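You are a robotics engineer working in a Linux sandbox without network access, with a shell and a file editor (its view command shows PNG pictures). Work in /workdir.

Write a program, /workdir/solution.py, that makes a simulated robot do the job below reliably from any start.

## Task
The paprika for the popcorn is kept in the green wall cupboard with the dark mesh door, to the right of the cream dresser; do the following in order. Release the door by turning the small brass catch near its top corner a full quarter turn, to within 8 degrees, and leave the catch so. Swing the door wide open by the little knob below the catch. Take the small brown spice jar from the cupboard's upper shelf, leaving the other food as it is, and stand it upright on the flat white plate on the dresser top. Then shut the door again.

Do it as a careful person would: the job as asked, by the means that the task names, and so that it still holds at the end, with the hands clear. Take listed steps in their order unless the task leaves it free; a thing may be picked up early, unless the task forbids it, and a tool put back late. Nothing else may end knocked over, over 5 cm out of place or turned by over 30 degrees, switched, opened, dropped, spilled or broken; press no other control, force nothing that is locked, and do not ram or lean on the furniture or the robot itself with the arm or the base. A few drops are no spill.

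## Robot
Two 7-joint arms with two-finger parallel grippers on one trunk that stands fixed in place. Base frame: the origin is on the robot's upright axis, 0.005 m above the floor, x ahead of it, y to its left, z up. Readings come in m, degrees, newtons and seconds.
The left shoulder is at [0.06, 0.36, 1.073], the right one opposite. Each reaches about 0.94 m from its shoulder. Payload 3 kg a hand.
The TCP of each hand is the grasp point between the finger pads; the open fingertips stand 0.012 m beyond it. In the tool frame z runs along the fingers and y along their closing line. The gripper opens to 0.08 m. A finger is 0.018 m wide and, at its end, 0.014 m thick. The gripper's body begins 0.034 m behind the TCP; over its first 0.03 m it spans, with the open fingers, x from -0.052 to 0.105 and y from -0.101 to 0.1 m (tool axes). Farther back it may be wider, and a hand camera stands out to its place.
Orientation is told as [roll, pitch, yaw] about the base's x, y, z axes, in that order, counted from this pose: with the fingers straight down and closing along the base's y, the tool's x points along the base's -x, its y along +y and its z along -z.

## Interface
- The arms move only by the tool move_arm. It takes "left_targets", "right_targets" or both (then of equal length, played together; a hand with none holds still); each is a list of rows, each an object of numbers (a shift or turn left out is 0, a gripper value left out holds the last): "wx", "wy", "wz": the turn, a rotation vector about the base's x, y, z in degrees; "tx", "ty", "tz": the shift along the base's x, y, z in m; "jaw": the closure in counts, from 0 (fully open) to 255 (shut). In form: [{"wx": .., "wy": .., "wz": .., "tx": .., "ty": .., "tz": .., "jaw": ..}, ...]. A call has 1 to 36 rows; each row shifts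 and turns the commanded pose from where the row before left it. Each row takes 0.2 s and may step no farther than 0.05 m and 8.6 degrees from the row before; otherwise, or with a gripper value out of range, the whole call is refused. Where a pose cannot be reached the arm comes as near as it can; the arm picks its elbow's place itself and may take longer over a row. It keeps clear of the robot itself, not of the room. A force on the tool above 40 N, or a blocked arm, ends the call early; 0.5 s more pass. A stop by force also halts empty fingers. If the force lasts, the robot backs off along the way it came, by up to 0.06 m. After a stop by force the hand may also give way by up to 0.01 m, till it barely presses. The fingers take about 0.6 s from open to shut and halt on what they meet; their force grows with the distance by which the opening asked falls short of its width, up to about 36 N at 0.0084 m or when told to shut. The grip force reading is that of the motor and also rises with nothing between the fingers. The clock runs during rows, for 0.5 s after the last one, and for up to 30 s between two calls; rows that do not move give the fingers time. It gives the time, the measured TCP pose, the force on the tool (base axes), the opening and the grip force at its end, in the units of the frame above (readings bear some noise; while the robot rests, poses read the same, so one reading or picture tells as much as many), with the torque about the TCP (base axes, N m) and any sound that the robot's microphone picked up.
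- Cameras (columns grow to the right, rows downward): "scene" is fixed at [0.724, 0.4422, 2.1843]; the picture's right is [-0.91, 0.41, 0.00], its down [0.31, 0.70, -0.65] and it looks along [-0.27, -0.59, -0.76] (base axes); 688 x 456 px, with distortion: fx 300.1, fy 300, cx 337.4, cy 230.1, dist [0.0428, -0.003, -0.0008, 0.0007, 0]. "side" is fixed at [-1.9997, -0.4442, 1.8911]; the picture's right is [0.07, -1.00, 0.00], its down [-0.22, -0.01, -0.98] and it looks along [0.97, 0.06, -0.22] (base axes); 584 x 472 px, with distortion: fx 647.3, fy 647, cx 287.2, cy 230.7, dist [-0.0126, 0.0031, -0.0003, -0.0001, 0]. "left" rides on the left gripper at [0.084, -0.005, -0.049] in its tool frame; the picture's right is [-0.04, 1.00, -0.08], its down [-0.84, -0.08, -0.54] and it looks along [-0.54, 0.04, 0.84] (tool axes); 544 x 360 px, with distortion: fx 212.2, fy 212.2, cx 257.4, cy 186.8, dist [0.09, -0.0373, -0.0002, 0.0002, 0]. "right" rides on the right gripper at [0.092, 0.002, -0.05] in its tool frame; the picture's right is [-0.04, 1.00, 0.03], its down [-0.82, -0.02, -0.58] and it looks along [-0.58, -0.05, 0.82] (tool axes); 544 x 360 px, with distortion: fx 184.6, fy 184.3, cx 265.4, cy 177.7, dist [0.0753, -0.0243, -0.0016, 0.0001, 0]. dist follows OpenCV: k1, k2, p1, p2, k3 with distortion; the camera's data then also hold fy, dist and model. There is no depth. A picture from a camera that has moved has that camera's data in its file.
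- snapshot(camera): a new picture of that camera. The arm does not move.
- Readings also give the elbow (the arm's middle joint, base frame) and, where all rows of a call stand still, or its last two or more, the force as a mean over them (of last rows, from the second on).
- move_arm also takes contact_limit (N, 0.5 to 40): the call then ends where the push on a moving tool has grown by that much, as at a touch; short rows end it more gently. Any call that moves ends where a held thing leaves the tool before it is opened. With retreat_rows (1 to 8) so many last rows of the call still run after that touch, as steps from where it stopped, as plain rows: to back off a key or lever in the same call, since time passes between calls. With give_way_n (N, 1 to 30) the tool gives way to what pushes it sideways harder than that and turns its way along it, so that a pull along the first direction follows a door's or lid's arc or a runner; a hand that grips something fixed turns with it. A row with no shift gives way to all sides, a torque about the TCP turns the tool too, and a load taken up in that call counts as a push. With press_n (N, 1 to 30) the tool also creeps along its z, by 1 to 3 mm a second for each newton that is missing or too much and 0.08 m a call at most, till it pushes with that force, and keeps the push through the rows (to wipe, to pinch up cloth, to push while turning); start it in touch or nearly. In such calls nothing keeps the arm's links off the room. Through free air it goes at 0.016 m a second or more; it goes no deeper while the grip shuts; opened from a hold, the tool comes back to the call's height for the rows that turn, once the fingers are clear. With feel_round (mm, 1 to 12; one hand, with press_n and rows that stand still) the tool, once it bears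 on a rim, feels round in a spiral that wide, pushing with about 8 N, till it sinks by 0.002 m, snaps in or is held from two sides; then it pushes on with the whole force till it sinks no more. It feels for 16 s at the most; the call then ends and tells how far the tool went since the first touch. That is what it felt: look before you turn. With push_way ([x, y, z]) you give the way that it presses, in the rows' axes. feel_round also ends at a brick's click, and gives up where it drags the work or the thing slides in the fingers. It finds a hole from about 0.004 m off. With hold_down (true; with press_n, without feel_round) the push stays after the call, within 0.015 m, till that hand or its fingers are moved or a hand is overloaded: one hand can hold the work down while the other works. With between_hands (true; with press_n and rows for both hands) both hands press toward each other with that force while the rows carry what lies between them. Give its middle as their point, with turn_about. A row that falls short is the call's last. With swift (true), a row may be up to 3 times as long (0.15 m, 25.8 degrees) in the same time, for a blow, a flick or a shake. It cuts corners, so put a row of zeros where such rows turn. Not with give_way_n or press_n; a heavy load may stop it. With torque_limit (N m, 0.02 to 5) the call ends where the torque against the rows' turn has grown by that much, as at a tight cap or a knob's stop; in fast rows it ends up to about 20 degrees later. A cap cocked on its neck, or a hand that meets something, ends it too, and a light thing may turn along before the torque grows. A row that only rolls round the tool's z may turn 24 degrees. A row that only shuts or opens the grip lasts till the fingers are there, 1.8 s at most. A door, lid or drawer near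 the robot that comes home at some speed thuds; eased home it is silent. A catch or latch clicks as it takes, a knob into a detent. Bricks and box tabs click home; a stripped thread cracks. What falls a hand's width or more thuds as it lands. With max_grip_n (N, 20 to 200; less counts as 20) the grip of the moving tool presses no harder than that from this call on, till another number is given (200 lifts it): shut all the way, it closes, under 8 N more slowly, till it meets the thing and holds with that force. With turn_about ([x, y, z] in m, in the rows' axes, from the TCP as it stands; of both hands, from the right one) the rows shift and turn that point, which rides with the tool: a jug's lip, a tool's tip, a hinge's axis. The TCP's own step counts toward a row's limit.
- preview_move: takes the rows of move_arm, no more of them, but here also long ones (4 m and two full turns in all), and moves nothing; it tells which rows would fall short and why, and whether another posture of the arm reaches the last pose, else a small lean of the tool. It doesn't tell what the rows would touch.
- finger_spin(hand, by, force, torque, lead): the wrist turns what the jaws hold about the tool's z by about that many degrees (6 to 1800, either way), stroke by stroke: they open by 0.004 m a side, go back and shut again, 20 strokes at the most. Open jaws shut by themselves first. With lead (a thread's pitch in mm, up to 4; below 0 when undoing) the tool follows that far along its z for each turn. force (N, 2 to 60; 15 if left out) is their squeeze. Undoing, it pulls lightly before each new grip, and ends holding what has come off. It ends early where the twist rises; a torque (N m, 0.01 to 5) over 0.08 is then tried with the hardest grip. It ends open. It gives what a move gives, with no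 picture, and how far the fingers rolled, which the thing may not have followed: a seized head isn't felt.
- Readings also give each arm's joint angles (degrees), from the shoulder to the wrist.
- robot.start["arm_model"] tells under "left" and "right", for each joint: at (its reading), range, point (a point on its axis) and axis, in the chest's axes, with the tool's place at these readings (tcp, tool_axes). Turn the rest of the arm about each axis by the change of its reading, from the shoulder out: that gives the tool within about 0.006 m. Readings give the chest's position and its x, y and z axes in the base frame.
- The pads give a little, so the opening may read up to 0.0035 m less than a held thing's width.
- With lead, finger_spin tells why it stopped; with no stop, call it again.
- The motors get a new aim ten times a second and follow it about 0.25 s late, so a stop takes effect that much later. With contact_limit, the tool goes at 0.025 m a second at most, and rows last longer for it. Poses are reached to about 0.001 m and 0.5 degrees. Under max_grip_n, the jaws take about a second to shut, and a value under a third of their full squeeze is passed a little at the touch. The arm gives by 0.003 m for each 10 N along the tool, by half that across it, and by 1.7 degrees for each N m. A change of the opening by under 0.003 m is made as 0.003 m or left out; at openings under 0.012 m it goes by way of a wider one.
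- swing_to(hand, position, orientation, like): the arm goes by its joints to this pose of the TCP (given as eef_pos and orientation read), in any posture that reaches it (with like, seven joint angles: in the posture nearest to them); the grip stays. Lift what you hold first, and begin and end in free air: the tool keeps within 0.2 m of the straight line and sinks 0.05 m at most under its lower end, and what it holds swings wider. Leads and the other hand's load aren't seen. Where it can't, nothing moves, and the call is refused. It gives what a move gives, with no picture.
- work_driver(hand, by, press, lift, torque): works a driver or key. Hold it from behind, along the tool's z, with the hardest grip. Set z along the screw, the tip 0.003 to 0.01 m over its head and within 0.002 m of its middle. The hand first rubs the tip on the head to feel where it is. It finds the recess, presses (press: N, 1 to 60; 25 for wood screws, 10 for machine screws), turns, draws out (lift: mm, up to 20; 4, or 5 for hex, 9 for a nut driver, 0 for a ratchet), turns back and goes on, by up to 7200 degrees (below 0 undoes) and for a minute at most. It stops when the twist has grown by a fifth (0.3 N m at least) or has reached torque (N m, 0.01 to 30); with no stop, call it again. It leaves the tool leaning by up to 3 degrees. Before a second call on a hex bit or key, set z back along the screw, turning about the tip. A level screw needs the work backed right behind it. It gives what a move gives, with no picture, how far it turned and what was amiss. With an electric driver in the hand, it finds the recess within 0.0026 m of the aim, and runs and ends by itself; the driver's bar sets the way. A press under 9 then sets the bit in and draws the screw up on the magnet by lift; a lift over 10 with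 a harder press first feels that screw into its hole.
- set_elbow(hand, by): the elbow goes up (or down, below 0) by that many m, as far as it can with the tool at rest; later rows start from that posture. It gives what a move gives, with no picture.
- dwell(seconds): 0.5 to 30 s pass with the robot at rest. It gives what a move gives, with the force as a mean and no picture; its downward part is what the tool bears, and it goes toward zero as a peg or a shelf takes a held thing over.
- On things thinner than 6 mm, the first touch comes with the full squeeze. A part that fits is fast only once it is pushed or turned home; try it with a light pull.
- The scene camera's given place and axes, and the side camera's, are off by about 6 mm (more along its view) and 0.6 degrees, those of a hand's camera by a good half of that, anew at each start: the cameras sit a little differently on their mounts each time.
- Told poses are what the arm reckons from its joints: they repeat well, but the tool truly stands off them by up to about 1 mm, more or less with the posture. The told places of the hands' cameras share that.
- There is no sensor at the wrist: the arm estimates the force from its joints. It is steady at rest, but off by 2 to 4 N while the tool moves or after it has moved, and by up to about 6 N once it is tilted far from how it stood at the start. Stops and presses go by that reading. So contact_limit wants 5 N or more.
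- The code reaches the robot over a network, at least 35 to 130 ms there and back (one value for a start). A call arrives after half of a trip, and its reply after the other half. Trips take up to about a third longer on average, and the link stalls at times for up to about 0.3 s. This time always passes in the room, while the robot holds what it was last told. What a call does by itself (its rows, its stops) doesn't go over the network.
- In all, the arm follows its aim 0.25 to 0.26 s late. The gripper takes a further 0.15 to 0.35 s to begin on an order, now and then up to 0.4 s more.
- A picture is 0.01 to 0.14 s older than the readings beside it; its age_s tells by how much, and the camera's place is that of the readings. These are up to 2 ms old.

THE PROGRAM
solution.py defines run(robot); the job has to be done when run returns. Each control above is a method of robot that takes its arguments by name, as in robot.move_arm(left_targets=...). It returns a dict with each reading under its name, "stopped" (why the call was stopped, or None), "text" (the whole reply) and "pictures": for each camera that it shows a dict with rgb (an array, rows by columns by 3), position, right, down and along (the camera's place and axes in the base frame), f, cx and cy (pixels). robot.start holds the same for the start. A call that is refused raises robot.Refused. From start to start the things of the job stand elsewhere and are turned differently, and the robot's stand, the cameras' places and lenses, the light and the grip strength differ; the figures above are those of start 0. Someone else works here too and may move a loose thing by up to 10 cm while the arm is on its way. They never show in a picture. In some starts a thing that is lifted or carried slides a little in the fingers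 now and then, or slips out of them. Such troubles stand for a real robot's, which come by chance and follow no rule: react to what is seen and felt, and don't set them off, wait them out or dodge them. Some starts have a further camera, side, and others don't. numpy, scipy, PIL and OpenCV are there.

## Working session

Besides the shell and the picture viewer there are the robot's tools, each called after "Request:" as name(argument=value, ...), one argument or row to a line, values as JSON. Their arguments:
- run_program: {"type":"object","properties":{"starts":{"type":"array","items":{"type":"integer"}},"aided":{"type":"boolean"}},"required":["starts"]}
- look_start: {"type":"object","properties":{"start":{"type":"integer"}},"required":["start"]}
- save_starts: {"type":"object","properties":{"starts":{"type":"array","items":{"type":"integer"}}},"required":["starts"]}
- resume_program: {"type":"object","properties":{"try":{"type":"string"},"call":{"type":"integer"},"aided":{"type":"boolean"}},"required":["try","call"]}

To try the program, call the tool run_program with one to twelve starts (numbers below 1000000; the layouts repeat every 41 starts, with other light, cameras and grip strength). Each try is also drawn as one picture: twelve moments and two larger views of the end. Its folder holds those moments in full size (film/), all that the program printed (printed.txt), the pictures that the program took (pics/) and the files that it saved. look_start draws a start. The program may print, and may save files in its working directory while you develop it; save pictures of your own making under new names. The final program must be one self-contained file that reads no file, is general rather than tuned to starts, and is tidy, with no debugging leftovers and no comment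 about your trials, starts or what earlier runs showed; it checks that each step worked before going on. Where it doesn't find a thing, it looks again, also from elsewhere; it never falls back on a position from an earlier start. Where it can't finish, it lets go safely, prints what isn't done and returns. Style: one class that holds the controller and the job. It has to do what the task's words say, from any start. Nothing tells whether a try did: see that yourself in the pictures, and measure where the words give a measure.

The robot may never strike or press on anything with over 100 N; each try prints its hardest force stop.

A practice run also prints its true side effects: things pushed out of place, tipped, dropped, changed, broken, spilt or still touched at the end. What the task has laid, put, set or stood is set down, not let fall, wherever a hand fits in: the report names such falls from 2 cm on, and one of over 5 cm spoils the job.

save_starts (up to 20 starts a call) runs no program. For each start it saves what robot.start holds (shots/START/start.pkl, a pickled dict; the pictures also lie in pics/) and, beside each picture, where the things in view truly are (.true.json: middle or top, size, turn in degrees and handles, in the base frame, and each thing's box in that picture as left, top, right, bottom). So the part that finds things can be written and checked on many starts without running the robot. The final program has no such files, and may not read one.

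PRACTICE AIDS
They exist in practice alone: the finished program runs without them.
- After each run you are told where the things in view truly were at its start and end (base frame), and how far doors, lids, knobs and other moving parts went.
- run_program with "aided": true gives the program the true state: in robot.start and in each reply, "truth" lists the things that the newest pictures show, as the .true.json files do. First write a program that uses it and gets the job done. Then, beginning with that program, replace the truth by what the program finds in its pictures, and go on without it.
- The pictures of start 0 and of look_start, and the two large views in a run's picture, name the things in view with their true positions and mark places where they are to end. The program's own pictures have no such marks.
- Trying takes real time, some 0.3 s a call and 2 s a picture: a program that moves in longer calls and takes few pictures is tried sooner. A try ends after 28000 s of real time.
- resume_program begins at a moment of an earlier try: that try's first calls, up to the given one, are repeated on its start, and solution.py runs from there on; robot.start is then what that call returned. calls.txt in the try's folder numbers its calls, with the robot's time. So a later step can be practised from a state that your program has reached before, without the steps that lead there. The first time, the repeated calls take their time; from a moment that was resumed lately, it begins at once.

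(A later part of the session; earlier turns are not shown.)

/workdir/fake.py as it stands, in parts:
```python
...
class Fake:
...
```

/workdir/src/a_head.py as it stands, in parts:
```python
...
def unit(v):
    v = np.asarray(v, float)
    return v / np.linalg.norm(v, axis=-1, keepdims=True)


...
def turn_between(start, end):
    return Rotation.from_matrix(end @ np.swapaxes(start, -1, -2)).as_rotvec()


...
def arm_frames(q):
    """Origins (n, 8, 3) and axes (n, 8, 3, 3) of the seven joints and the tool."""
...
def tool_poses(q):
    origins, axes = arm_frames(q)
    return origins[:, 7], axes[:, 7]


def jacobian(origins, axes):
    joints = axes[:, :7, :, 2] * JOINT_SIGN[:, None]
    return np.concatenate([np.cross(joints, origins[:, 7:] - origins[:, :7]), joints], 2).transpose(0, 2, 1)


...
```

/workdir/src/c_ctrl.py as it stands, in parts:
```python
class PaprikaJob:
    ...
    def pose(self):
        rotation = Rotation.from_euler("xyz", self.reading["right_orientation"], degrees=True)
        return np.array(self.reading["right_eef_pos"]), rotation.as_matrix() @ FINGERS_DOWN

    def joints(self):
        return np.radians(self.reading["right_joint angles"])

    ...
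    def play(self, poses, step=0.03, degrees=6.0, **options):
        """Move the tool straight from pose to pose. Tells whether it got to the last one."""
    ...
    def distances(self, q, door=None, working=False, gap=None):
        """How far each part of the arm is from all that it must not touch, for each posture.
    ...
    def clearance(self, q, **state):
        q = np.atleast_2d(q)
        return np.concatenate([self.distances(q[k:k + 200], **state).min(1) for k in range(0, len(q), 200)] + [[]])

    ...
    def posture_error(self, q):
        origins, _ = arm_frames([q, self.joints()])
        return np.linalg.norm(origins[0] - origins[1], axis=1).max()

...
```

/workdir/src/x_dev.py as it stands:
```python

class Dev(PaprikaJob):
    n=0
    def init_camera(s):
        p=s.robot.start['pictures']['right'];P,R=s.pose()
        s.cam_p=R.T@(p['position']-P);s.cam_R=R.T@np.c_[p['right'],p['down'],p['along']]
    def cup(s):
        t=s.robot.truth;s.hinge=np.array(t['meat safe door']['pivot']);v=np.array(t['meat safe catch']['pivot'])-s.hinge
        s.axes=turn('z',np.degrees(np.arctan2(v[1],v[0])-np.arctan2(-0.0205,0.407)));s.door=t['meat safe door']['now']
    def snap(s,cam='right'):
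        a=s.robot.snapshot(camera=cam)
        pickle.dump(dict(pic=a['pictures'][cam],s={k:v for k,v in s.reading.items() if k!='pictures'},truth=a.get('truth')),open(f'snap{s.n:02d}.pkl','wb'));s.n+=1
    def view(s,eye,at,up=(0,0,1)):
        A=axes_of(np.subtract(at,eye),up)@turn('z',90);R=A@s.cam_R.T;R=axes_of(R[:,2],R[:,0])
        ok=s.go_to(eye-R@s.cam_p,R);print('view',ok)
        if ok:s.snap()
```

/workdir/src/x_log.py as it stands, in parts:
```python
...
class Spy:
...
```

```bash
cd /workdir; grep 'HOP\|REFUSED' runs/005_start0/printed.txt | sed -E 's/ +/ /g; s/\{.like.*\}//' | cut -c1-170
```

```text
HOP True [-57. -50. 32. 130. -36. 92. -64.] step 43.0 err [ 1.5 0.7 -0.8 -0.1 -0.8 0.7 0.8] 0.007 self 0.058 min 0.058 107 dt 1.8
 REFUSED swing_to  it found no way there; nothing moved
HOP False [-55. -50. 56. 136. -78. 79. -76.] step 41.0 err 0.232 self 0.064 min 0.064 107 dt 0.0
HOP rows True 0.006 0.007
HOP rows True 0.006 0.007
HOP True [-40. -43. 33. 152. -71. 71. -66.] step 22.0 err [ 1.7 0.6 -1.2 0.1 -1. 1. 0.6] 0.007 self 0.059 min 0.059 107 dt 1.4
HOP True [-32. -38. 33. 161. -85. 69. -73.] step 13.0 err [ 0.2 0.1 -0.1 0. -0.1 0.2 0.1] 0.001 self 0.062 min 0.062 107 dt 1.0
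HOP True [-32. -39. 28. 160. -85. 68. -66.] step 7.0 err [ 0.2 -0.1 -0.3 0.1 0.1 -0.1 -0.1] 0.001 self 0.059 min 0.059 107 dt 1.0
 REFUSED swing_to  it found no way there; nothing moved
HOP False [-14. -86. -5. 157. -92. 71. -62.] step 47.0 err 0.343 self 0.058 min 0.058 107 dt 0.0
HOP rows True 0.073 0.073
HOP rows True 0.073 0.073
HOP True [-26. -84. -10. 153. -87. 54. -63.] step 7.0 err [ 0. 0.2 0.1 -0.2 0. 0.3 0.2] 0.001 self 0.058 min 0.058 107 dt 0.9
HOP True [-35. -82. -14. 158. -88. 58. -56.] step 8.0 err [-0.9 0.2 0.3 0.1 0.4 -0.7 0.1] 0.006 self 0.056 min 0.056 107 dt 1.1
HOP True [-21. -82. -13. 146. -80. 39. -44.] step 18.0 err [-0.6 0.1 0.2 -0. 0.7 -0.3 -0.2] 0.004 self 0.055 min 0.055 107 dt 1.2
HOP True [-22. -73. -21. 142. -71. 44. -65.] step 20.0 err [-0.8 0.2 0. 0.2 0.4 -0.9 -0.4] 0.004 self 0.058 min 0.058 107 dt 1.2
HOP True [-33. -91. -36. 135. -43. 23. -62.] step 28.0 err [-21.2 13.7 5.7 2.1 62.4 -5.4 -45. ] 0.142 self 0.058 min 0.058 107 dt 2.9
HOP True [ -54. -54. 0. 139. 47. 30. -114.] step 30.0 err [ 2.8 -0. -1.4 0.5 -3.1 -1.9 2.1] 0.012 self 0.086 min 0.065 42 dt 1.6
HOP True [ -50. -58. -5. 142. 51. 13. -112.] step 15.0 err [ 2.1 -0.3 -1.3 0.5 -4. -1.1 2.9] 0.01 self 0.087 min 0.055 100 dt 1.2
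HOP True [ -45. -52. -4. 157. 47. 17. -102.] step 15.0 err [-0.7 0.2 0.8 -0.1 1.9 0.1 -1.3] 0.004 self 0.083 min 0.082 79 dt 1.3
HOP True [ -47. -57. -10. 158. 55. 19. -103.] step 7.0 err [ 1.3 -0.3 -1.1 0.2 -2. -0.5 1.4] 0.007 self 0.083 min 0.057 89 dt 1.0
HOP True [ -52. -64. -4. 153. 57. 22. -100.] step 7.0 err [ 2. -0.4 -1.1 0.4 -3. -1.3 2.2] 0.01 self 0.081 min 0.074 32 dt 1.1
HOP True [-45. -63. -6. 154. 50. 26. -91.] step 6.0 err [-0.3 0.1 0.4 0. 0.4 -0.1 0.2] 0.002 self 0.074 min 0.074 32 dt 1.0
HOP True [ -40. -66. -5. 154. 60. 27. -102.] step 11.0 err [-0.4 0. 0.4 0. 0.6 0.2 -0.2] 0.002 self 0.083 min 0.067 32 dt 1.0
HOP True [ -8. -54. 11. 154. 27. -4. -124.] step 34.0 err [-0.2 -0.2 -0.4 0.2 -2.8 0.2 2.1] 0.003 self 0.082 min 0.082 107 dt 1.7
HOP True [ -11. -49. 22. 149. 41. -9. -134.] step 16.0 err [ -0.5 -0.8 -3.1 2.1 -18. 0. 15.6] 0.024 self 0.076 min 0.076 107 dt 1.1
HOP True [ -7. -39. 21. 152. 33. -9. -120.] step 11.0 err [-0.4 -0.4 -1.5 1.1 -9.6 -0.3 8.2] 0.013 self 0.084 min 0.084 107 dt 1.1
HOP True [ -11. -44. 22. 152. 39. 1. -113.] step 16.0 err [ 0. 0.1 -0.1 0.1 -0.5 -0.3 0.3] 0.001 self 0.087 min 0.087 107 dt 1.0
HOP True [ -2. -55. 20. 157. 34. -2. -115.] step 11.0 err [-0.5 -0. 0.9 -0.4 2.8 0.3 -2. ] 0.004 self 0.086 min 0.086 107 dt 1.1
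HOP True [ -12. -64. 17. 163. 37. -5. -123.] step 10.0 err [ 0.4 -0.1 -1.5 0.5 -5.4 -0.1 4.1] 0.007 self 0.082 min 0.08 111 dt 1.1
HOP True [ -5. -65. 3. 166. 30. -13. -114.] step 12.0 err [ 0. -0.1 1. -0.5 4. 0.5 -3.1] 0.006 self 0.086 min 0.056 111 dt 1.1
HOP True [ 3. -63. 13. 161. 31. -8. -133.] step 16.0 err [ -0.4 -0.6 -2.1 0.8 -10.4 0.5 8.4] 0.013 self 0.077 min 0.077 107 dt 1.1
HOP True [ 8. -74. 13. 142. 25. -8. -115.] step 20.0 err [ 0.4 -0.1 -0.9 0.3 -4.1 -0.1 3.4] 0.006 self 0.086 min 0.055 60 dt 1.5
HOP True [ 2. -68. 15. 149. 22. -15. -114.] step 7.0 err [-0.1 -0.2 -0.7 0.3 -3.1 0. 2.4] 0.005 self 0.086 min 0.086 107 dt 1.0
HOP True [ 4. -62. 16. 146. 16. -14. -120.] step 8.0 err [-0.7 -0.3 -0.6 0.3 -4.3 -0.1 4. ] 0.006 self 0.083 min 0.083 107 dt 1.1
HOP True [ 7. -33. -2. 115. 28. 2. -129.] step 31.0 err [ 3.1 -0.1 -2.8 0.6 -6.3 -0.8 4.6] 0.01 self 0.079 min 0.079 107 dt 1.6
HOP True [ 19. -35. -0. 112. 16. -7. -119.] step 9.0 err [-1.2 0. 1.3 -0.4 4.3 0.7 -3.4] 0.006 self 0.084 min 0.084 107 dt 1.1
HOP True [ 7. -30. 3. 112. 14. -4. -112.] step 10.0 err [ 0.8 -0.1 -1.1 0.3 -3.8 -0.5 3.2] 0.005 self 0.087 min 0.087 107 dt 1.1
HOP True [-11. -36. -1. 129. -8. -15. -80.] step 29.0 err [-1. 0. -0.2 -0.2 -4.2 0. 4.2] 0.006 self 0.066 min 0.066 107 dt 1.5
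HOP True [ -5. -33. -11. 130. -17. -17. -75.] step 9.0 err [ 0.8 0.1 -0.2 0.1 1.9 -0.1 -2.1] 0.003 self 0.063 min 0.063 107 dt 1.0
HOP True [ 3. -33. -7. 134. -8. -10. -86.] step 9.0 err [ -0.9 0.1 -1.2 -0.5 -10.2 0.2 9.3] 0.014 self 0.07 min 0.07 107 dt 1.1
HOP True [ 3. -46. -11. 137. -13. -3. -79.] step 12.0 err [ 0.8 -0.2 -1.2 -0.2 -4.4 0.1 3.6] 0.006 self 0.066 min 0.066 107 dt 1.3
HOP True [ 5. -10. 33. 126. 90. -4. -87.] step 107.0 err [ 3.3 0.5 -3. -0.4 1.5 -0.6 -2. ] 0.004 self 0.071 min 0.071 107 dt 3.1
HOP True [ 12. -6. 33. 122. 100. -4. -80.] step 9.0 err [ 0. 0. 0.1 0.1 -1. -0.4 1. ] 0.002 self 0.066 min 0.066 107 dt 1.0
HOP True [ 9. 6. 34. 122. 86. -0. -85.] step 12.0 err [ 2.2 -0.1 -2.2 -0.3 1.2 0.1 -1.1] 0.002 self 0.07 min 0.07 107 dt 1.2
HOP True [ 21. -9. 46. 141. 57. -3. -114.] step 31.0 err [ 1.2 0.1 -1.5 0.4 -2.8 -0.1 2.5] 0.004 self 0.086 min 0.086 107 dt 2.2
HOP True [ 22. -4. 36. 151. 52. -10. -112.] step 10.0 err [-0.5 0.2 0.5 -0.5 1.1 0.2 -1.1] 0.003 self 0.087 min 0.087 107 dt 1.1
HOP True [ 29. 1. 29. 151. 45. -3. -112.] step 8.0 err [-7.9 0.1 7.8 -0.1 0.2 0.1 -0.5] 0.001 self 0.087 min 0.087 107 dt 1.0
HOP True [ 8. -3. 38. 143. 31. -17. -139.] step 26.0 err [ 1.2 0.1 -1.2 -0.3 0.2 0.4 -0.5] 0.002 self 0.073 min 0.073 107 dt 1.4
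HOP True [ 14. -0. 40. 148. 36. -17. -151.] step 12.0 err [-2.3 0.3 2.8 -0.3 1.8 -0.5 -1.6] 0.003 self 0.066 min 0.066 107 dt 1.1
HOP True [ 6. 5. 45. 154. 43. -18. -158.] step 6.0 err [ 4.7 -0.5 -5.9 0.7 -5. 0.1 4.6] 0.008 self 0.063 min 0.063 107 dt 0.9
HOP True [ 23. 10. 42. 153. 37. -20. -155.] step 13.0 err [ 0.5 0.1 -0.2 -0.4 1.8 -0. -1.7] 0.003 self 0.064 min 0.064 107 dt 1.2
HOP True [ 28. 2. 31. 145. 29. -21. -159.] step 11.0 err [-7. 0.3 7.1 -0.2 0.7 -0. -0.9] 0.002 self 0.062 min 0.062 107 dt 1.9
HOP True [ 21. 1. 30. 146. 34. -25. -163.] step 8.0 err [-3.1 0. 3.2 -0.1 0.4 0.1 -0.4] 0.001 self 0.06 min 0.055 113 dt 1.0
HOP True [ 12. 2. 38. 146. 39. -23. -155.] step 8.0 err [ 4.9 0. -5.1 0.2 -0.7 -0.2 0.7] 0.002 self 0.064 min 0.064 107 dt 1.1
HOP True [ 20. -2. 36. 153. 36. -22. -143.] step 12.0 err [-0.1 -0.1 -0.1 0.1 -0.6 0.1 0.4] 0.001 self 0.071 min 0.071 107 dt 1.9
HOP True [ 28. -5. 50. 143. 55. -21. -143.] step 19.0 err [-2.7 -0.4 2.8 -0.2 1.1 0.3 -0.8] 0.003 self 0.071 min 0.071 107 dt 1.2
HOP True [ 25. 9. 44. 144. 63. -17. -145.] step 14.0 err [ 1.9 -0.1 -1.8 -0.2 0.6 -0. -0.4] 0.002 self 0.07 min 0.07 107 dt 1.1
```

```bash
cd /workdir; python3 - <<'E'
import re,numpy as np,solution as M,fake
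np.set_printoptions(precision=2,suppress=True,linewidth=200)
j=M.Dev(M.Spy(fake.Fake(M,0)));j.cup()
prev=cur=None
for l in open('runs/005_start0/printed.txt'):
    m=re.search(r' q\[([^\]]*)\]',l)
    if m: prev,cur=cur,np.radians(eval(m.group(1)))
    if l.startswith('HOP T') or l.startswith('HOP F'):
        A=[np.radians(np.array(x.split(),float)) for x in re.findall(r'\[([^\]]*)\]',l)];q=A[0];q0=prev if len(A)>1 else cur
        n=np.linalg.svd(M.jacobian(*M.arm_frames(q)))[2][0,-1];L=np.linspace(q0,q,21);P,R=M.tool_poses(L)
        e=np.degrees(A[1]@n) if len(A)>1 else np.nan
        if e<0:n=-n;e=-e
        O=M.arm_frames(L)[0]
        print('err %5.1f toward cur %6.1f mid %6.1f home %6.1f'%(e,np.degrees((q0-q)@n),np.degrees(((j.low+j.high)/2-q)@n),np.degrees((np.radians([0,-6,0,90,0,95,0])-q)@n)),'dist %.2f'%np.linalg.norm(P[0]-P[-1]),'ang %3.0f'%np.degrees(np.linalg.norm(M.turn_between(R[0],R[-1]))),'z',P[[0,-1],2],'wz',O[[0,-1],6,2],'tz',R[[0,-1],2,2],np.degrees(q).round())
E
```

```text
err   2.3 toward cur   -1.5 mid   53.3 home   74.7 dist 0.06 ang  65 z [1.31 1.34] wz [1.51 1.44] tz [-1.  -0.5] [-57. -50.  32. 130. -36.  92. -64.]
err   nan toward cur   -1.7 mid   34.0 home   47.7 dist 0.21 ang  71 z [1.34 1.38] wz [1.44 1.29] tz [-0.5   0.42] [-55. -50.  56. 136. -78.  79. -76.]
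err   2.6 toward cur  -15.7 mid   39.1 home   53.4 dist 0.21 ang  29 z [1.38 1.23] wz [1.29 1.24] tz [ 0.43 -0.05] [-40. -43.  33. 152. -71.  71. -66.]
err   0.3 toward cur   -5.5 mid   34.6 home   44.2 dist 0.08 ang  28 z [1.24 1.16] wz [1.25 1.15] tz [-0.04  0.04] [-32. -38.  33. 161. -85.  69. -73.]
err   0.2 toward cur   -2.3 mid   31.3 home   41.0 dist 0.03 ang  11 z [1.16 1.17] wz [1.15 1.17] tz [0.04 0.01] [-32. -39.  28. 160. -85.  68. -66.]
err   nan toward cur  -20.8 mid  -21.1 home   -7.4 dist 0.34 ang  59 z [1.17 1.42] wz [1.17 1.41] tz [0.01 0.05] [-14. -86.  -5. 157. -92.  71. -62.]
err   0.2 toward cur    2.3 mid   -6.8 home    9.3 dist 0.04 ang   7 z [1.42 1.44] wz [1.41 1.43] tz [0.07 0.03] [-26. -84. -10. 153. -87.  54. -63.]
err   1.2 toward cur   -3.0 mid    6.9 home   -9.1 dist 0.09 ang  15 z [1.44 1.37] wz [1.43 1.39] tz [ 0.03 -0.11] [-35. -82. -14. 158. -88.  58. -56.]
err   0.9 toward cur   -2.1 mid    9.2 home  -10.5 dist 0.17 ang  42 z [1.37 1.5 ] wz [1.39 1.48] tz [-0.1  0.1] [-21. -82. -13. 146. -80.  39. -44.]
err   1.3 toward cur   -6.2 mid   14.8 home   -7.7 dist 0.10 ang  20 z [1.5  1.45] wz [1.48 1.49] tz [ 0.09 -0.2 ] [-22. -73. -21. 142. -71.  44. -65.]
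err  78.3 toward cur  -23.0 mid   13.7 home  -15.1 dist 0.29 ang  59 z [1.45 1.54] wz [1.49 1.49] tz [-0.18  0.22] [-33. -91. -36. 135. -43.  23. -62.]
err   5.2 toward cur   32.6 mid   67.8 home   79.2 dist 0.40 ang  42 z [1.54 1.44] wz [1.49 1.5 ] tz [ 0.23 -0.26] [ -54.  -54.    0.  139.   47.   30. -114.]
err   5.6 toward cur   -0.7 mid   63.4 home   79.9 dist 0.09 ang  20 z [1.45 1.48] wz [1.5  1.48] tz [-0.25 -0.03] [ -50.  -58.   -5.  142.   51.   13. -112.]
err   2.5 toward cur    4.1 mid  -53.0 home  -69.0 dist 0.23 ang  27 z [1.48 1.27] wz [1.49 1.36] tz [-0.03 -0.43] [ -45.  -52.   -4.  157.   47.   17. -102.]
err   3.0 toward cur    1.5 mid   49.3 home   62.3 dist 0.06 ang  14 z [1.27 1.28] wz [1.36 1.35] tz [-0.42 -0.33] [ -47.  -57.  -10.  158.   55.   19. -103.]
err   4.6 toward cur    8.3 mid   55.6 home   66.6 dist 0.11 ang  10 z [1.28 1.38] wz [1.35 1.41] tz [-0.33 -0.17] [ -52.  -64.   -4.  153.   57.   22. -100.]
err   0.4 toward cur    5.6 mid  -46.6 home  -59.2 dist 0.06 ang  12 z [1.38 1.35] wz [1.42 1.41] tz [-0.16 -0.27] [-45. -63.  -6. 154.  50.  26. -91.]
err   0.8 toward cur   -6.7 mid  -47.8 home  -55.8 dist 0.05 ang  12 z [1.35 1.37] wz [1.41 1.41] tz [-0.27 -0.17] [ -40.  -66.   -5.  154.   60.   27. -102.]
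err   3.5 toward cur  -12.6 mid   63.6 home   90.5 dist 0.28 ang  74 z [1.37 1.39] wz [1.41 1.42] tz [-0.16 -0.11] [  -8.  -54.   11.  154.   27.   -4. -124.]
err  24.1 toward cur   22.6 mid   81.8 home  110.6 dist 0.06 ang   5 z [1.4  1.41] wz [1.42 1.42] tz [-0.11 -0.06] [ -11.  -49.   22.  149.   41.   -9. -134.]
err  12.8 toward cur    9.3 mid   68.0 home   96.7 dist 0.11 ang  15 z [1.41 1.31] wz [1.42 1.36] tz [-0.06 -0.27] [  -7.  -39.   21.  152.   33.   -9. -120.]
err   0.6 toward cur   14.0 mid   64.4 home   88.1 dist 0.02 ang  13 z [1.29 1.3 ] wz [1.35 1.38] tz [-0.3  -0.35] [ -11.  -44.   22.  152.   39.    1. -113.]
err   3.6 toward cur    3.9 mid  -62.2 home  -87.9 dist 0.09 ang  15 z [1.3  1.35] wz [1.38 1.39] tz [-0.35 -0.19] [  -2.  -55.   20.  157.   34.   -2. -115.]
err   7.0 toward cur    4.0 mid   68.3 home   94.9 dist 0.11 ang  16 z [1.35 1.36] wz [1.39 1.38] tz [-0.19 -0.09] [ -12.  -64.   17.  163.   37.   -5. -123.]
err   5.1 toward cur    5.1 mid  -59.6 home  -88.5 dist 0.06 ang  15 z [1.36 1.37] wz [1.38 1.37] tz [-0.08  0.01] [  -5.  -65.    3.  166.   30.  -13. -114.]
err  13.6 toward cur    9.6 mid   71.8 home   99.6 dist 0.14 ang  31 z [1.38 1.39] wz [1.37 1.39] tz [ 0.02 -0.02] [   3.  -63.   13.  161.   31.   -8. -133.]
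err   5.4 toward cur   -0.5 mid   59.3 home   88.1 dist 0.30 ang  33 z [1.4  1.63] wz [1.4  1.53] tz [-0.01  0.48] [   8.  -74.   13.  142.   25.   -8. -115.]
err   4.0 toward cur    1.8 mid   58.9 home   89.3 dist 0.11 ang  11 z [1.63 1.56] wz [1.53 1.48] tz [0.49 0.39] [   2.  -68.   15.  149.   22.  -15. -114.]
err   6.0 toward cur    4.6 mid   59.8 home   90.0 dist 0.05 ang  11 z [1.56 1.55] wz [1.48 1.49] tz [0.39 0.32] [   4.  -62.   16.  146.   16.  -14. -120.]
err   8.9 toward cur   17.3 mid   57.0 home   80.9 dist 0.25 ang  22 z [1.55 1.62] wz [1.49 1.59] tz [0.32 0.11] [   7.  -33.   -2.  115.   28.    2. -129.]
err   5.7 toward cur    8.4 mid  -55.9 home  -85.2 dist 0.15 ang  17 z [1.61 1.7 ] wz [1.59 1.63] tz [0.1  0.34] [  19.  -35.   -0.  112.   16.   -7. -119.]
err   5.2 toward cur   -8.6 mid   48.9 home   76.8 dist 0.09 ang  11 z [1.7  1.65] wz [1.63 1.61] tz [0.35 0.21] [   7.  -30.    3.  112.   14.   -4. -112.]
err   6.0 toward cur  -35.8 mid   17.8 home   48.7 dist 0.17 ang  20 z [1.65 1.57] wz [1.61 1.52] tz [0.21 0.21] [-11. -36.  -1. 129.  -8. -15. -80.]
err   2.9 toward cur    3.0 mid   -9.7 home  -40.3 dist 0.05 ang   3 z [1.57 1.53] wz [1.52 1.5 ] tz [0.2  0.16] [ -5. -33. -11. 130. -17. -17. -75.]
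err  13.9 toward cur   11.9 mid   22.0 home   51.8 dist 0.11 ang  14 z [1.53 1.47] wz [1.5  1.48] tz [ 0.16 -0.02] [  3. -33.  -7. 134.  -8. -10. -86.]
err   5.9 toward cur    4.3 mid   12.1 home   40.6 dist 0.09 ang   7 z [1.48 1.52] wz [1.48 1.51] tz [-0.01  0.03] [  3. -46. -11. 137. -13.  -3. -79.]
err   4.4 toward cur   34.9 mid   17.0 home   13.6 dist 0.49 ang  82 z [1.51 1.21] wz [1.51 1.3 ] tz [ 0.02 -0.45] [  5. -10.  33. 126.  90.  -4. -87.]
err   0.2 toward cur    0.6 mid   -1.6 home    4.9 dist 0.08 ang  17 z [1.21 1.19] wz [1.3  1.29] tz [-0.45 -0.46] [ 12.  -6.  33. 122. 100.  -4. -80.]
err   3.2 toward cur    3.9 mid   16.4 home   17.2 dist 0.11 ang  17 z [1.19 1.09] wz [1.29 1.22] tz [-0.46 -0.6 ] [  9.   6.  34. 122.  86.  -0. -85.]
err   3.8 toward cur   -2.3 mid   57.5 home   72.4 dist 0.26 ang  82 z [1.09 1.09] wz [1.21 1.23] tz [-0.6  -0.67] [  21.   -9.   46.  141.   57.   -3. -114.]
err   1.7 toward cur    4.0 mid  -75.9 home -104.2 dist 0.15 ang  13 z [1.09 1.  ] wz [1.23 1.16] tz [-0.67 -0.77] [  22.   -4.   36.  151.   52.  -10. -112.]
err  11.0 toward cur    9.8 mid    7.9 home   11.0 dist 0.05 ang  12 z [0.99 0.94] wz [1.15 1.12] tz [-0.78 -0.86] [  29.    1.   29.  151.   45.   -3. -112.]
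err   1.8 toward cur    5.6 mid  -18.0 home  -31.7 dist 0.21 ang  42 z [0.94 1.1 ] wz [1.12 1.21] tz [-0.86 -0.58] [   8.   -3.   38.  143.   31.  -17. -139.]
err   3.6 toward cur    0.7 mid  -18.4 home  -18.4 dist 0.11 ang  16 z [1.09 1.02] wz [1.21 1.16] tz [-0.59 -0.69] [  14.   -0.   40.  148.   36.  -17. -151.]
err  10.0 toward cur    8.3 mid   82.1 home   99.7 dist 0.11 ang  11 z [1.02 0.94] wz [1.16 1.1 ] tz [-0.69 -0.8 ] [   6.    5.   45.  154.   43.  -18. -158.]
err   1.3 toward cur    3.1 mid  -83.4 home -106.2 dist 0.15 ang  18 z [0.94 0.92] wz [1.11 1.09] tz [-0.8  -0.81] [  23.   10.   42.  153.   37.  -20. -155.]
err  10.0 toward cur   11.5 mid  -19.1 home  -24.5 dist 0.16 ang  19 z [0.92 1.05] wz [1.08 1.18] tz [-0.82 -0.61] [  28.    2.   31.  145.   29.  -21. -159.]
err   4.5 toward cur    5.4 mid  -13.0 home  -15.1 dist 0.10 ang  11 z [1.05 1.06] wz [1.18 1.18] tz [-0.61 -0.57] [  21.    1.   30.  146.   34.  -25. -163.]
err   7.1 toward cur    7.3 mid   34.1 home   39.2 dist 0.03 ang  14 z [1.06 1.04] wz [1.18 1.17] tz [-0.57 -0.62] [  12.    2.   38.  146.   39.  -23. -155.]
err   0.1 toward cur   -2.2 mid    4.2 home    9.5 dist 0.08 ang   7 z [1.04 1.02] wz [1.17 1.16] tz [-0.61 -0.66] [  20.   -2.   36.  153.   36.  -22. -143.]
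err   3.0 toward cur    2.6 mid   36.3 home   52.4 dist 0.21 ang  16 z [1.01 1.1 ] wz [1.15 1.21] tz [-0.68 -0.56] [  28.   -5.   50.  143.   55.  -21. -143.]
err   1.4 toward cur   -0.1 mid   92.2 home  116.9 dist 0.17 ang  25 z [1.1  0.95] wz [1.21 1.12] tz [-0.55 -0.79] [  25.    9.   44.  144.   63.  -17. -145.]
```

```bash
cd /workdir; cat > src/x_t2.py <<'E'
def run(robot):
    j=Dev(Spy(robot));j.cup();W=j.to_base;rng=np.random.default_rng(1);LOG=[]
    j.play([(np.array([.25,-.53,1.31]),j.pose()[1])])
    def nul(q):
        n=np.linalg.svd(jacobian(*arm_frames(q)))[2][0,-1];z=arm_frames([q,q+1e-4*n])[0][:,3,2];d=(z[1]-z[0])/1e-4
        return n*np.sign(d),abs(d)
    for k in range(45):
        while True:
            t=rng.uniform(j.low,j.high);L=[j.joints()]
            for s in range(30):
                n=nul(L[-1])[0];d=t-L[-1];d-=n*(n@d)
                if np.linalg.norm(d)<.1:break
                m=L[-1]+.04*unit(d);n=nul(m)[0];d=t-m;d-=n*(n@d);q=L[-1]+.08*unit(d);D=j.distances(q)[0]
                if D[:-9].min()<.06 or D.min()<.025: break
                L.append(q)
            if len(L)>10:break
        q=L[-1];t0=j.reading['time_s'];ok=j.play(list(zip(*tool_poses(L[1:]))),.048,8.4);d=j.distances(q)[0]
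        sv=np.linalg.svd(jacobian(*arm_frames(L)))[1][:,-1].min()
        print('HOP',ok,len(L),np.degrees(q).round().astype(int),'e',np.degrees(abs(j.joints()-q).max()).round(1),round(j.posture_error(q),3),'self',d[-9].round(3),'lim',d[-8:].min().round(3),'sv',sv.round(3),'dt',round(j.reading['time_s']-t0,1))
        if k%2==0:
            q=j.joints();sg=rng.choice([-1,1]);ds=[]
            for s in range(rng.choice([1,3,10])):
                n,dz=nul(q);ds.append(dz);q2=q+sg*.04*n
                if j.clearance(q2)[0]<.025 or nul(q2)[0]@n<0:break
                q=q2
            by=float(arm_frames(q)[0][0,3,2]-arm_frames(j.joints())[0][0,3,2])
            try:
                t0=j.reading['time_s'];q0=j.joints();j.reading=j.robot.set_elbow(hand='right',by=by)
                print('HOP    elbow by',round(by,4),'miss',round(j.reading['right_elbow'][2]-arm_frames(q)[0][0,3,2],4),'dz',round(min(ds),3),'want',np.degrees(abs(q0-q).max()).round(1),'e',np.degrees(abs(j.joints()-q).max()).round(1),round(j.posture_error(q),3),'tcp',np.linalg.norm(j.pose()[0]-j.aim[0]).round(4),j.reading['stopped'])
            except robot.Refused as e: print('HOP    refused',by,e)
E
cat src/a_head.py src/c_ctrl.py src/e_door.py src/x_log.py src/x_dev.py src/x_t2.py > solution.py
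```

```text
(no output)
```

Request:
run_program(
  starts=[0],
  aided=true,
)

```text
start 0: the program ran to its end; ended at 258 s after 71 calls; force stops 0; side effects: none; picture: runs/006_start0/film.png
truly, at the start (base frame, m): meat safe catch middle [0.557, -0.83, 1.495], turned to -0.0 degrees (shut 0.0, open 90.0); meat safe door middle [0.36, -0.838, 1.415], turned to 0.0 degrees (shut 0.0, open 105.0); spice jar middle [0.334, -0.873, 1.464], turned -70.0 degrees; enamel plate middle [0.633, 0.046, 0.865], turned -3.0 degrees; cheese wheel middle [0.301, -0.924, 1.249], turned -172.0 degrees; grater crank middle [0.677, 0.424, 0.943], turned to 0.0 degrees (shut 0.0, open 360.0); dry salami middle [0.464, -0.905, 1.445], turned 174.0 degrees; sunflower oil bottle middle [0.945, 0.327, 1.552], turned -93.0 degrees; ham sandwich middle [0.467, -0.961, 1.228]
truly, at the end (base frame, m): meat safe catch middle [0.557, -0.83, 1.495], turned to -0.0 degrees (shut 0.0, open 90.0); meat safe door middle [0.36, -0.838, 1.415], turned to 0.0 degrees (shut 0.0, open 105.0); spice jar middle [0.334, -0.873, 1.464], turned -70.0 degrees; enamel plate middle [0.633, 0.046, 0.865], turned -3.0 degrees; dry salami middle [0.464, -0.905, 1.445], turned 174.0 degrees; dry salami middle [0.467, -0.988, 1.445], turned 179.0 degrees; cheese wheel middle [0.301, -0.924, 1.249], turned -172.0 degrees; ham sandwich middle [0.467, -0.961, 1.228]; dry salami middle [0.468, -1.076, 1.445], turned -169.0 degrees; grater crank middle [0.677, 0.424, 0.943], turned to 0.0 degrees (shut 0.0, open 360.0); tea ball drawer middle [0.863, -0.698, 1.311], slid to 0.0 (shut 0.0, open 0.122); sunflower oil bottle middle [0.945, 0.327, 1.552], turned -93.0 degrees
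truly, parts that move: meat safe catch turns from 0 (shut) to 90 (open) degrees: -0 at the start, -0 to -0 on the way, -0 at the end; meat safe door turns from 0 (shut) to 105 (open) degrees: 0 at the start, 0 to 0 on the way, 0 at the end; grater crank turns from 0 (shut) to 360 (open) degrees: 0 at the start, 0 to 0 on the way, 0 at the end; dial scale pan slides from 0 (shut) to 30 (open) mm: 0 at the start, 0 to 0 on the way, 0 at the end; cork drawer slides from 0 (shut) to 346 (open) mm: 0 at the start, 0 to 0 on the way, 0 at the end; egg cup drawer slides from 0 (shut) to 122 (open) mm: 0 at the start, 0 to 0 on the way, 0 at the end; piping drawer slides from 0 (shut) to 122 (open) mm: 0 at the start, 0 to 0 on the way, 0 at the end; napkin ring drawer slides from 0 (shut) to 122 (open) mm: 0 at the start, 0 to 0 on the way, 0 at the end
 0.048 dt 3.5
  61 move_ [19] t231.9 p[0.6849,-0.3223,1.4961] q[-29,-7,23,88,54,52,-2] F[0.9,1.1,-1.7] T[-0.1,0.1,0.1] g0.0801 [-0.0, 0.0]
HOP True 12 [-33  -7  26  88  54  53  -2] e 3.5 0.002 self 0.074 lim 0.403 sv 0.118 dt 4.6
  62 set_e [-0.0008783008987480745] t232.8 p[0.685,-0.3225,1.4958] q[-29,-7,23,88,54,52,-2] F[-0.5,1.9,-1.3] T[-0.14,0,-0.09] g0.0801 [-0.0, 0.0]
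HOP    elbow by -0.0009 miss 0.0008 dz 0.001 want 17.1 e 17.1 0.015 tcp 0.0023 None
  63 move_ [12] t235.8 p[0.4673,0.1248,1.4079] q[-15,-18,55,100,26,40,-24] F[0.1,1.3,-1.4] T[-0.17,0.05,0.04] g0.0801 [-0.0, 0.0]
HOP True 13 [-12 -17  53 100  23  40 -23] e 3.0 0.01 self 0.061 lim 0.488 sv 0.1 dt 3.0
  64 move_ [10] t238.3 p[0.4236,0.1523,1.2191] q[-4,-8,55,112,21,43,-66] F[1,-0.7,0.2] T[-0.06,0.05,0.24] g0.0801 [-0.0, 0.0]
HOP True 11 [ -5  -8  56 112  20  44 -65] e 0.7 0.003 self 0.059 lim 0.435 sv 0.097 dt 2.5
  65 set_e [-0.004517324572284931] t239.2 p[0.4239,0.1522,1.2195] q[-4,-8,55,112,21,43,-65] F[1.3,0.3,0.6] T[-0.06,0.07,0.31] g0.0801 [-0.0, 0.0]
HOP    elbow by -0.0045 miss 0.0038 dz 0.006 want 15.4 e 15.3 0.03 tcp 0.0023 None
  66 move_ [18] t243.4 p[0.4261,-0.1952,0.9833] q[0,-24,25,159,34,35,-116] F[2.3,1.1,0.8] T[-0.1,0.18,0.16] g0.0801 [-0.0, 0.0]
HOP True 19 [   0  -25   24  159   34   36 -115] e 0.9 0.003 self 0.086 lim 0.106 sv 0.099 dt 4.2
  67 move_ [30] t250.0 p[0.3844,-0.5364,1.3821] q[-58,-40,46,127,-64,94,-131] F[0.1,2.4,-0.9] T[0.33,-0.03,-0.02] g0.0801 [-0.0, 0.0]
HOP True 31 [ -58  -39   45  126  -64   95 -131] e 0.5 0.003 self 0.078 lim 0.332 sv 0.173 dt 6.6
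  68 set_e [0.023644130655835705] t251.2 p[0.3843,-0.5369,1.3813] q[-45,-32,39,126,-69,102,-128] F[-0.8,-0.2,0.3] T[0.35,0.01,-0.1] g0.0801 [-0.0, 0.0]
HOP    elbow by 0.0236 miss -0.0031 dz 0.045 want 15.2 e 2.4 0.01 tcp 0.0027 None
  69 move_ [10] t254.0 p[0.6044,-0.4807,1.4305] q[-36,-12,37,101,-70,77,-145] F[0.3,0.4,1.2] T[0.38,0.12,-0.1] g0.0801 [-0.0, 0.0]
HOP True 11 [ -39  -13   39  101  -69   77 -146] e 2.2 0.003 self 0.069 lim 0.44 sv 0.137 dt 2.8
  70 move_ [10] t257.4 p[0.4415,-0.728,1.3994] q[-48,-10,18,95,-49,87,-113] F[0,1,0.9] T[0.36,-0.22,0.05] g0.0801 [-0.0, 0.0]
HOP True 11 [ -50  -10   21   94  -48   87 -114] e 2.6 0.003 self 0.086 lim 0.447 sv 0.141 dt 3.4
  71 set_e [-0.00028659444406642365] t258.2 p[0.4415,-0.7279,1.3994] q[-48,-10,18,95,-49,87,-113] F[0,1.3,0.8] T[0.34,-0.23,0.06] g0.0801 [-0.0, 0.0]
HOP    elbow by -0.0003 miss 0.0004 dz 0.002 want 5.2 e 5.2 0.006 tcp 0.0022 None
```

```bash
cd /workdir; grep 'HOP' runs/006_start0/printed.txt | sed -E 's/ +/ /g; s/HOP //' | cut -c1-170; grep -v HOP runs/006_start0/printed.txt | sed -E 's/.*\[-0.0, 0.0\]//' | sort | uniq -c | sort -rn | head
```

```text
True 31 [-52 -28 30 161 34 64 15] e 0.2 0.001 self 0.087 lim 0.092 sv 0.152 dt 6.8
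elbow by 0.001 miss -0.0007 dz 0.026 want 1.5 e 1.5 0.004 tcp 0.0003 None
True 15 [-38 -13 34 134 19 92 -29] e 0.9 0.002 self 0.058 lim 0.282 sv 0.165 dt 3.4
True 11 [-24 -45 34 144 1 109 -38] e 1.0 0.005 self 0.056 lim 0.211 sv 0.192 dt 2.6
elbow by -0.0378 miss 0.0047 dz 0.074 want 14.0 e 1.2 0.008 tcp 0.0004 None
True 26 [-57 -23 56 126 -41 19 -53] e 0.5 0.002 self 0.056 lim 0.334 sv 0.103 dt 5.6
True 21 [-12 9 79 124 0 58 -93] e 0.3 0.002 self 0.075 lim 0.348 sv 0.049 dt 4.6
elbow by -0.0006 miss 0.0002 dz 0.015 want 1.3 e 1.3 0.005 tcp 0.0003 None
True 25 [-53 -37 19 93 2 61 -34] e 0.7 0.002 self 0.057 lim 0.434 sv 0.051 dt 6.2
True 31 [-13 9 4 42 5 10 -15] e 1.3 0.003 self 0.065 lim 0.083 sv 0.038 dt 6.6
elbow by 0.0 miss -0.0003 dz 0.0 want 3.3 e 3.2 0.002 tcp 0.0007 None
True 21 [-21 -30 32 79 29 17 31] e 1.4 0.004 self 0.081 lim 0.341 sv 0.04 dt 4.7
True 14 [-47 -41 -7 86 7 33 8] e 1.1 0.002 self 0.082 lim 0.392 sv 0.105 dt 3.2
elbow by 0.0009 miss -0.0012 dz 0.007 want 4.9 e 4.9 0.013 tcp 0.001 None
True 29 [-22 -12 59 99 -44 11 -74] e 1.5 0.002 self 0.063 lim 0.309 sv 0.064 dt 6.5
True 20 [-51 -32 -5 84 -31 51 -84] e 0.3 0.001 self 0.069 lim 0.377 sv 0.064 dt 8.8
elbow by -0.0001 miss 0.0001 dz 0.003 want 1.6 e 1.7 0.005 tcp 0.001 None
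True 31 [-34 1 -10 42 45 8 5] e 3.1 0.002 self 0.079 lim 0.083 sv 0.04 dt 6.7
True 22 [20 13 38 50 76 50 40] e 0.9 0.002 self 0.077 lim 0.142 sv 0.041 dt 9.4
elbow by -0.0001 miss -0.0001 dz 0.002 want 1.8 e 1.8 0.002 tcp 0.0013 None
True 31 [ 11 -10 28 49 -54 62 15] e 0.8 0.003 self 0.087 lim 0.132 sv 0.046 dt 6.6
True 16 [ 13 20 35 72 -53 77 -38] e 3.9 0.007 self 0.056 lim 0.293 sv 0.048 dt 3.6
elbow by 0.0005 miss -0.0007 dz 0.013 want 1.7 e 1.7 0.003 tcp 0.0017 None
True 31 [ -8 -17 51 108 20 13 14] e 1.4 0.002 self 0.086 lim 0.319 sv 0.088 dt 6.6
True 30 [-12 -52 -33 85 14 104 -4] e 0.7 0.003 self 0.072 lim 0.33 sv 0.088 dt 6.4
elbow by -0.0079 miss 0.0043 dz 0.065 want 4.3 e 1.9 0.011 tcp 0.0017 None
True 31 [ 25 -5 -62 83 69 114 -84] e 0.6 0.002 self 0.069 lim 0.372 sv 0.064 dt 6.7
True 29 [ -6 -33 -33 109 45 93 25] e 0.4 0.003 self 0.084 lim 0.454 sv 0.064 dt 6.2
elbow by -0.0016 miss 0.001 dz 0.039 want 1.7 e 1.6 0.006 tcp 0.002 None
True 27 [ 44 27 14 117 58 114 -46] e 0.4 0.002 self 0.055 lim 0.397 sv 0.165 dt 5.8
True 13 [ 13 8 -12 112 38 124 -67] e 0.4 0.002 self 0.059 lim 0.382 sv 0.191 dt 3.0
elbow by -0.0001 miss 0.0002 dz 0.001 want 5.0 e 5.0 0.004 tcp 0.0013 None
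True 18 [-11 -31 -28 90 52 85 -30] e 0.6 0.001 self 0.058 lim 0.417 sv 0.138 dt 4.0
True 17 [ 7 10 4 84 30 78 12] e 0.4 0.002 self 0.085 lim 0.377 sv 0.138 dt 3.8
elbow by 0.0 miss 0.0002 dz 0.0 want 1.7 e 1.7 0.002 tcp 0.0023 None
True 30 [ 1 25 -23 37 -23 155 81] e 1.5 0.005 self 0.028 lim 0.047 sv 0.027 dt 6.4
True 21 [ 44 -9 19 74 22 144 62] e 1.0 0.002 self 0.061 lim 0.245 sv 0.03 dt 4.6
elbow by 0.0004 miss -0.0009 dz 0.001 want 17.5 e 17.6 0.016 tcp 0.0013 None
True 27 [ 36 36 -3 54 -81 153 45] e 0.2 0.002 self 0.028 lim 0.167 sv 0.072 dt 5.8
True 27 [ 43 5 9 105 17 158 71] e 0.4 0.002 self 0.025 lim 0.145 sv 0.071 dt 5.8
elbow by 0.0 miss 0.0005 dz 0.0 want 0.0 e 0.1 0.001 tcp 0.0016 None
True 31 [ 19 -31 -37 101 56 121 -37] e 0.5 0.002 self 0.056 lim 0.407 sv 0.149 dt 6.6
True 20 [ 15 -21 -46 83 1 135 -85] e 0.4 0.001 self 0.057 lim 0.307 sv 0.104 dt 4.4
elbow by -0.0035 miss 0.0038 dz 0.026 want 5.2 e 5.1 0.016 tcp 0.0018 None
True 31 [ 0 -17 -23 152 -35 66 -4] e 1.9 0.004 self 0.072 lim 0.151 sv 0.105 dt 6.5
True 31 [ 16 -79 -25 148 63 117 -37] e 1.2 0.007 self 0.056 lim 0.14 sv 0.197 dt 6.7
elbow by -0.0039 miss 0.0038 dz 0.097 want 1.5 e 1.6 0.01 tcp 0.002 None
True 14 [ 8 -63 11 120 61 90 -57] e 0.9 0.004 self 0.056 lim 0.249 sv 0.209 dt 3.4
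True 20 [-19 -1 -15 94 64 50 -54] e 1.2 0.003 self 0.056 lim 0.445 sv 0.162 dt 4.5
elbow by -0.0 miss -0.0001 dz 0.0 want 4.9 e 4.9 0.0 tcp 0.0021 None
True 31 [-13 -35 33 119 82 -5 48] e 3.0 0.011 self 0.072 lim 0.195 sv 0.042 dt 6.9
True 26 [-51 -45 0 163 112 7 -30] e 1.8 0.008 self 0.058 lim 0.076 sv 0.007 dt 5.6
elbow by 0.0009 miss -0.0004 dz 0.001 want 6.2 e 6.0 0.025 tcp 0.0025 None
True 16 [-33 -54 -24 153 97 35 19] e 0.4 0.003 self 0.087 lim 0.148 sv 0.066 dt 3.6
True 31 [-16 -22 -27 44 77 36 -33] e 3.2 0.009 self 0.057 lim 0.097 sv 0.044 dt 6.8
elbow by 0.0009 miss -0.0007 dz 0.007 want 4.8 e 4.8 0.011 tcp 0.0024 None
True 16 [-37 -39 -2 73 45 69 -10] e 1.8 0.007 self 0.068 lim 0.297 sv 0.048 dt 3.5
True 12 [-33 -7 26 88 54 53 -2] e 3.5 0.002 self 0.074 lim 0.403 sv 0.118 dt 4.6
elbow by -0.0009 miss 0.0008 dz 0.001 want 17.1 e 17.1 0.015 tcp 0.0023 None
True 13 [-12 -17 53 100 23 40 -23] e 3.0 0.01 self 0.061 lim 0.488 sv 0.1 dt 3.0
True 11 [ -5 -8 56 112 20 44 -65] e 0.7 0.003 self 0.059 lim 0.435 sv 0.097 dt 2.5
elbow by -0.0045 miss 0.0038 dz 0.006 want 15.4 e 15.3 0.03 tcp 0.0023 None
True 19 [ 0 -25 24 159 34 36 -115] e 0.9 0.003 self 0.086 lim 0.106 sv 0.099 dt 4.2
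True 31 [ -58 -39 45 126 -64 95 -131] e 0.5 0.003 self 0.078 lim 0.332 sv 0.173 dt 6.6
elbow by 0.0236 miss -0.0031 dz 0.045 want 15.2 e 2.4 0.01 tcp 0.0027 None
True 11 [ -39 -13 39 101 -69 77 -146] e 2.2 0.003 self 0.069 lim 0.44 sv 0.137 dt 2.8
True 11 [ -50 -10 21 94 -48 87 -114] e 2.6 0.003 self 0.086 lim 0.447 sv 0.141 dt 3.4
elbow by -0.0003 miss 0.0004 dz 0.002 want 5.2 e 5.2 0.006 tcp 0.0022 None
     71 
```

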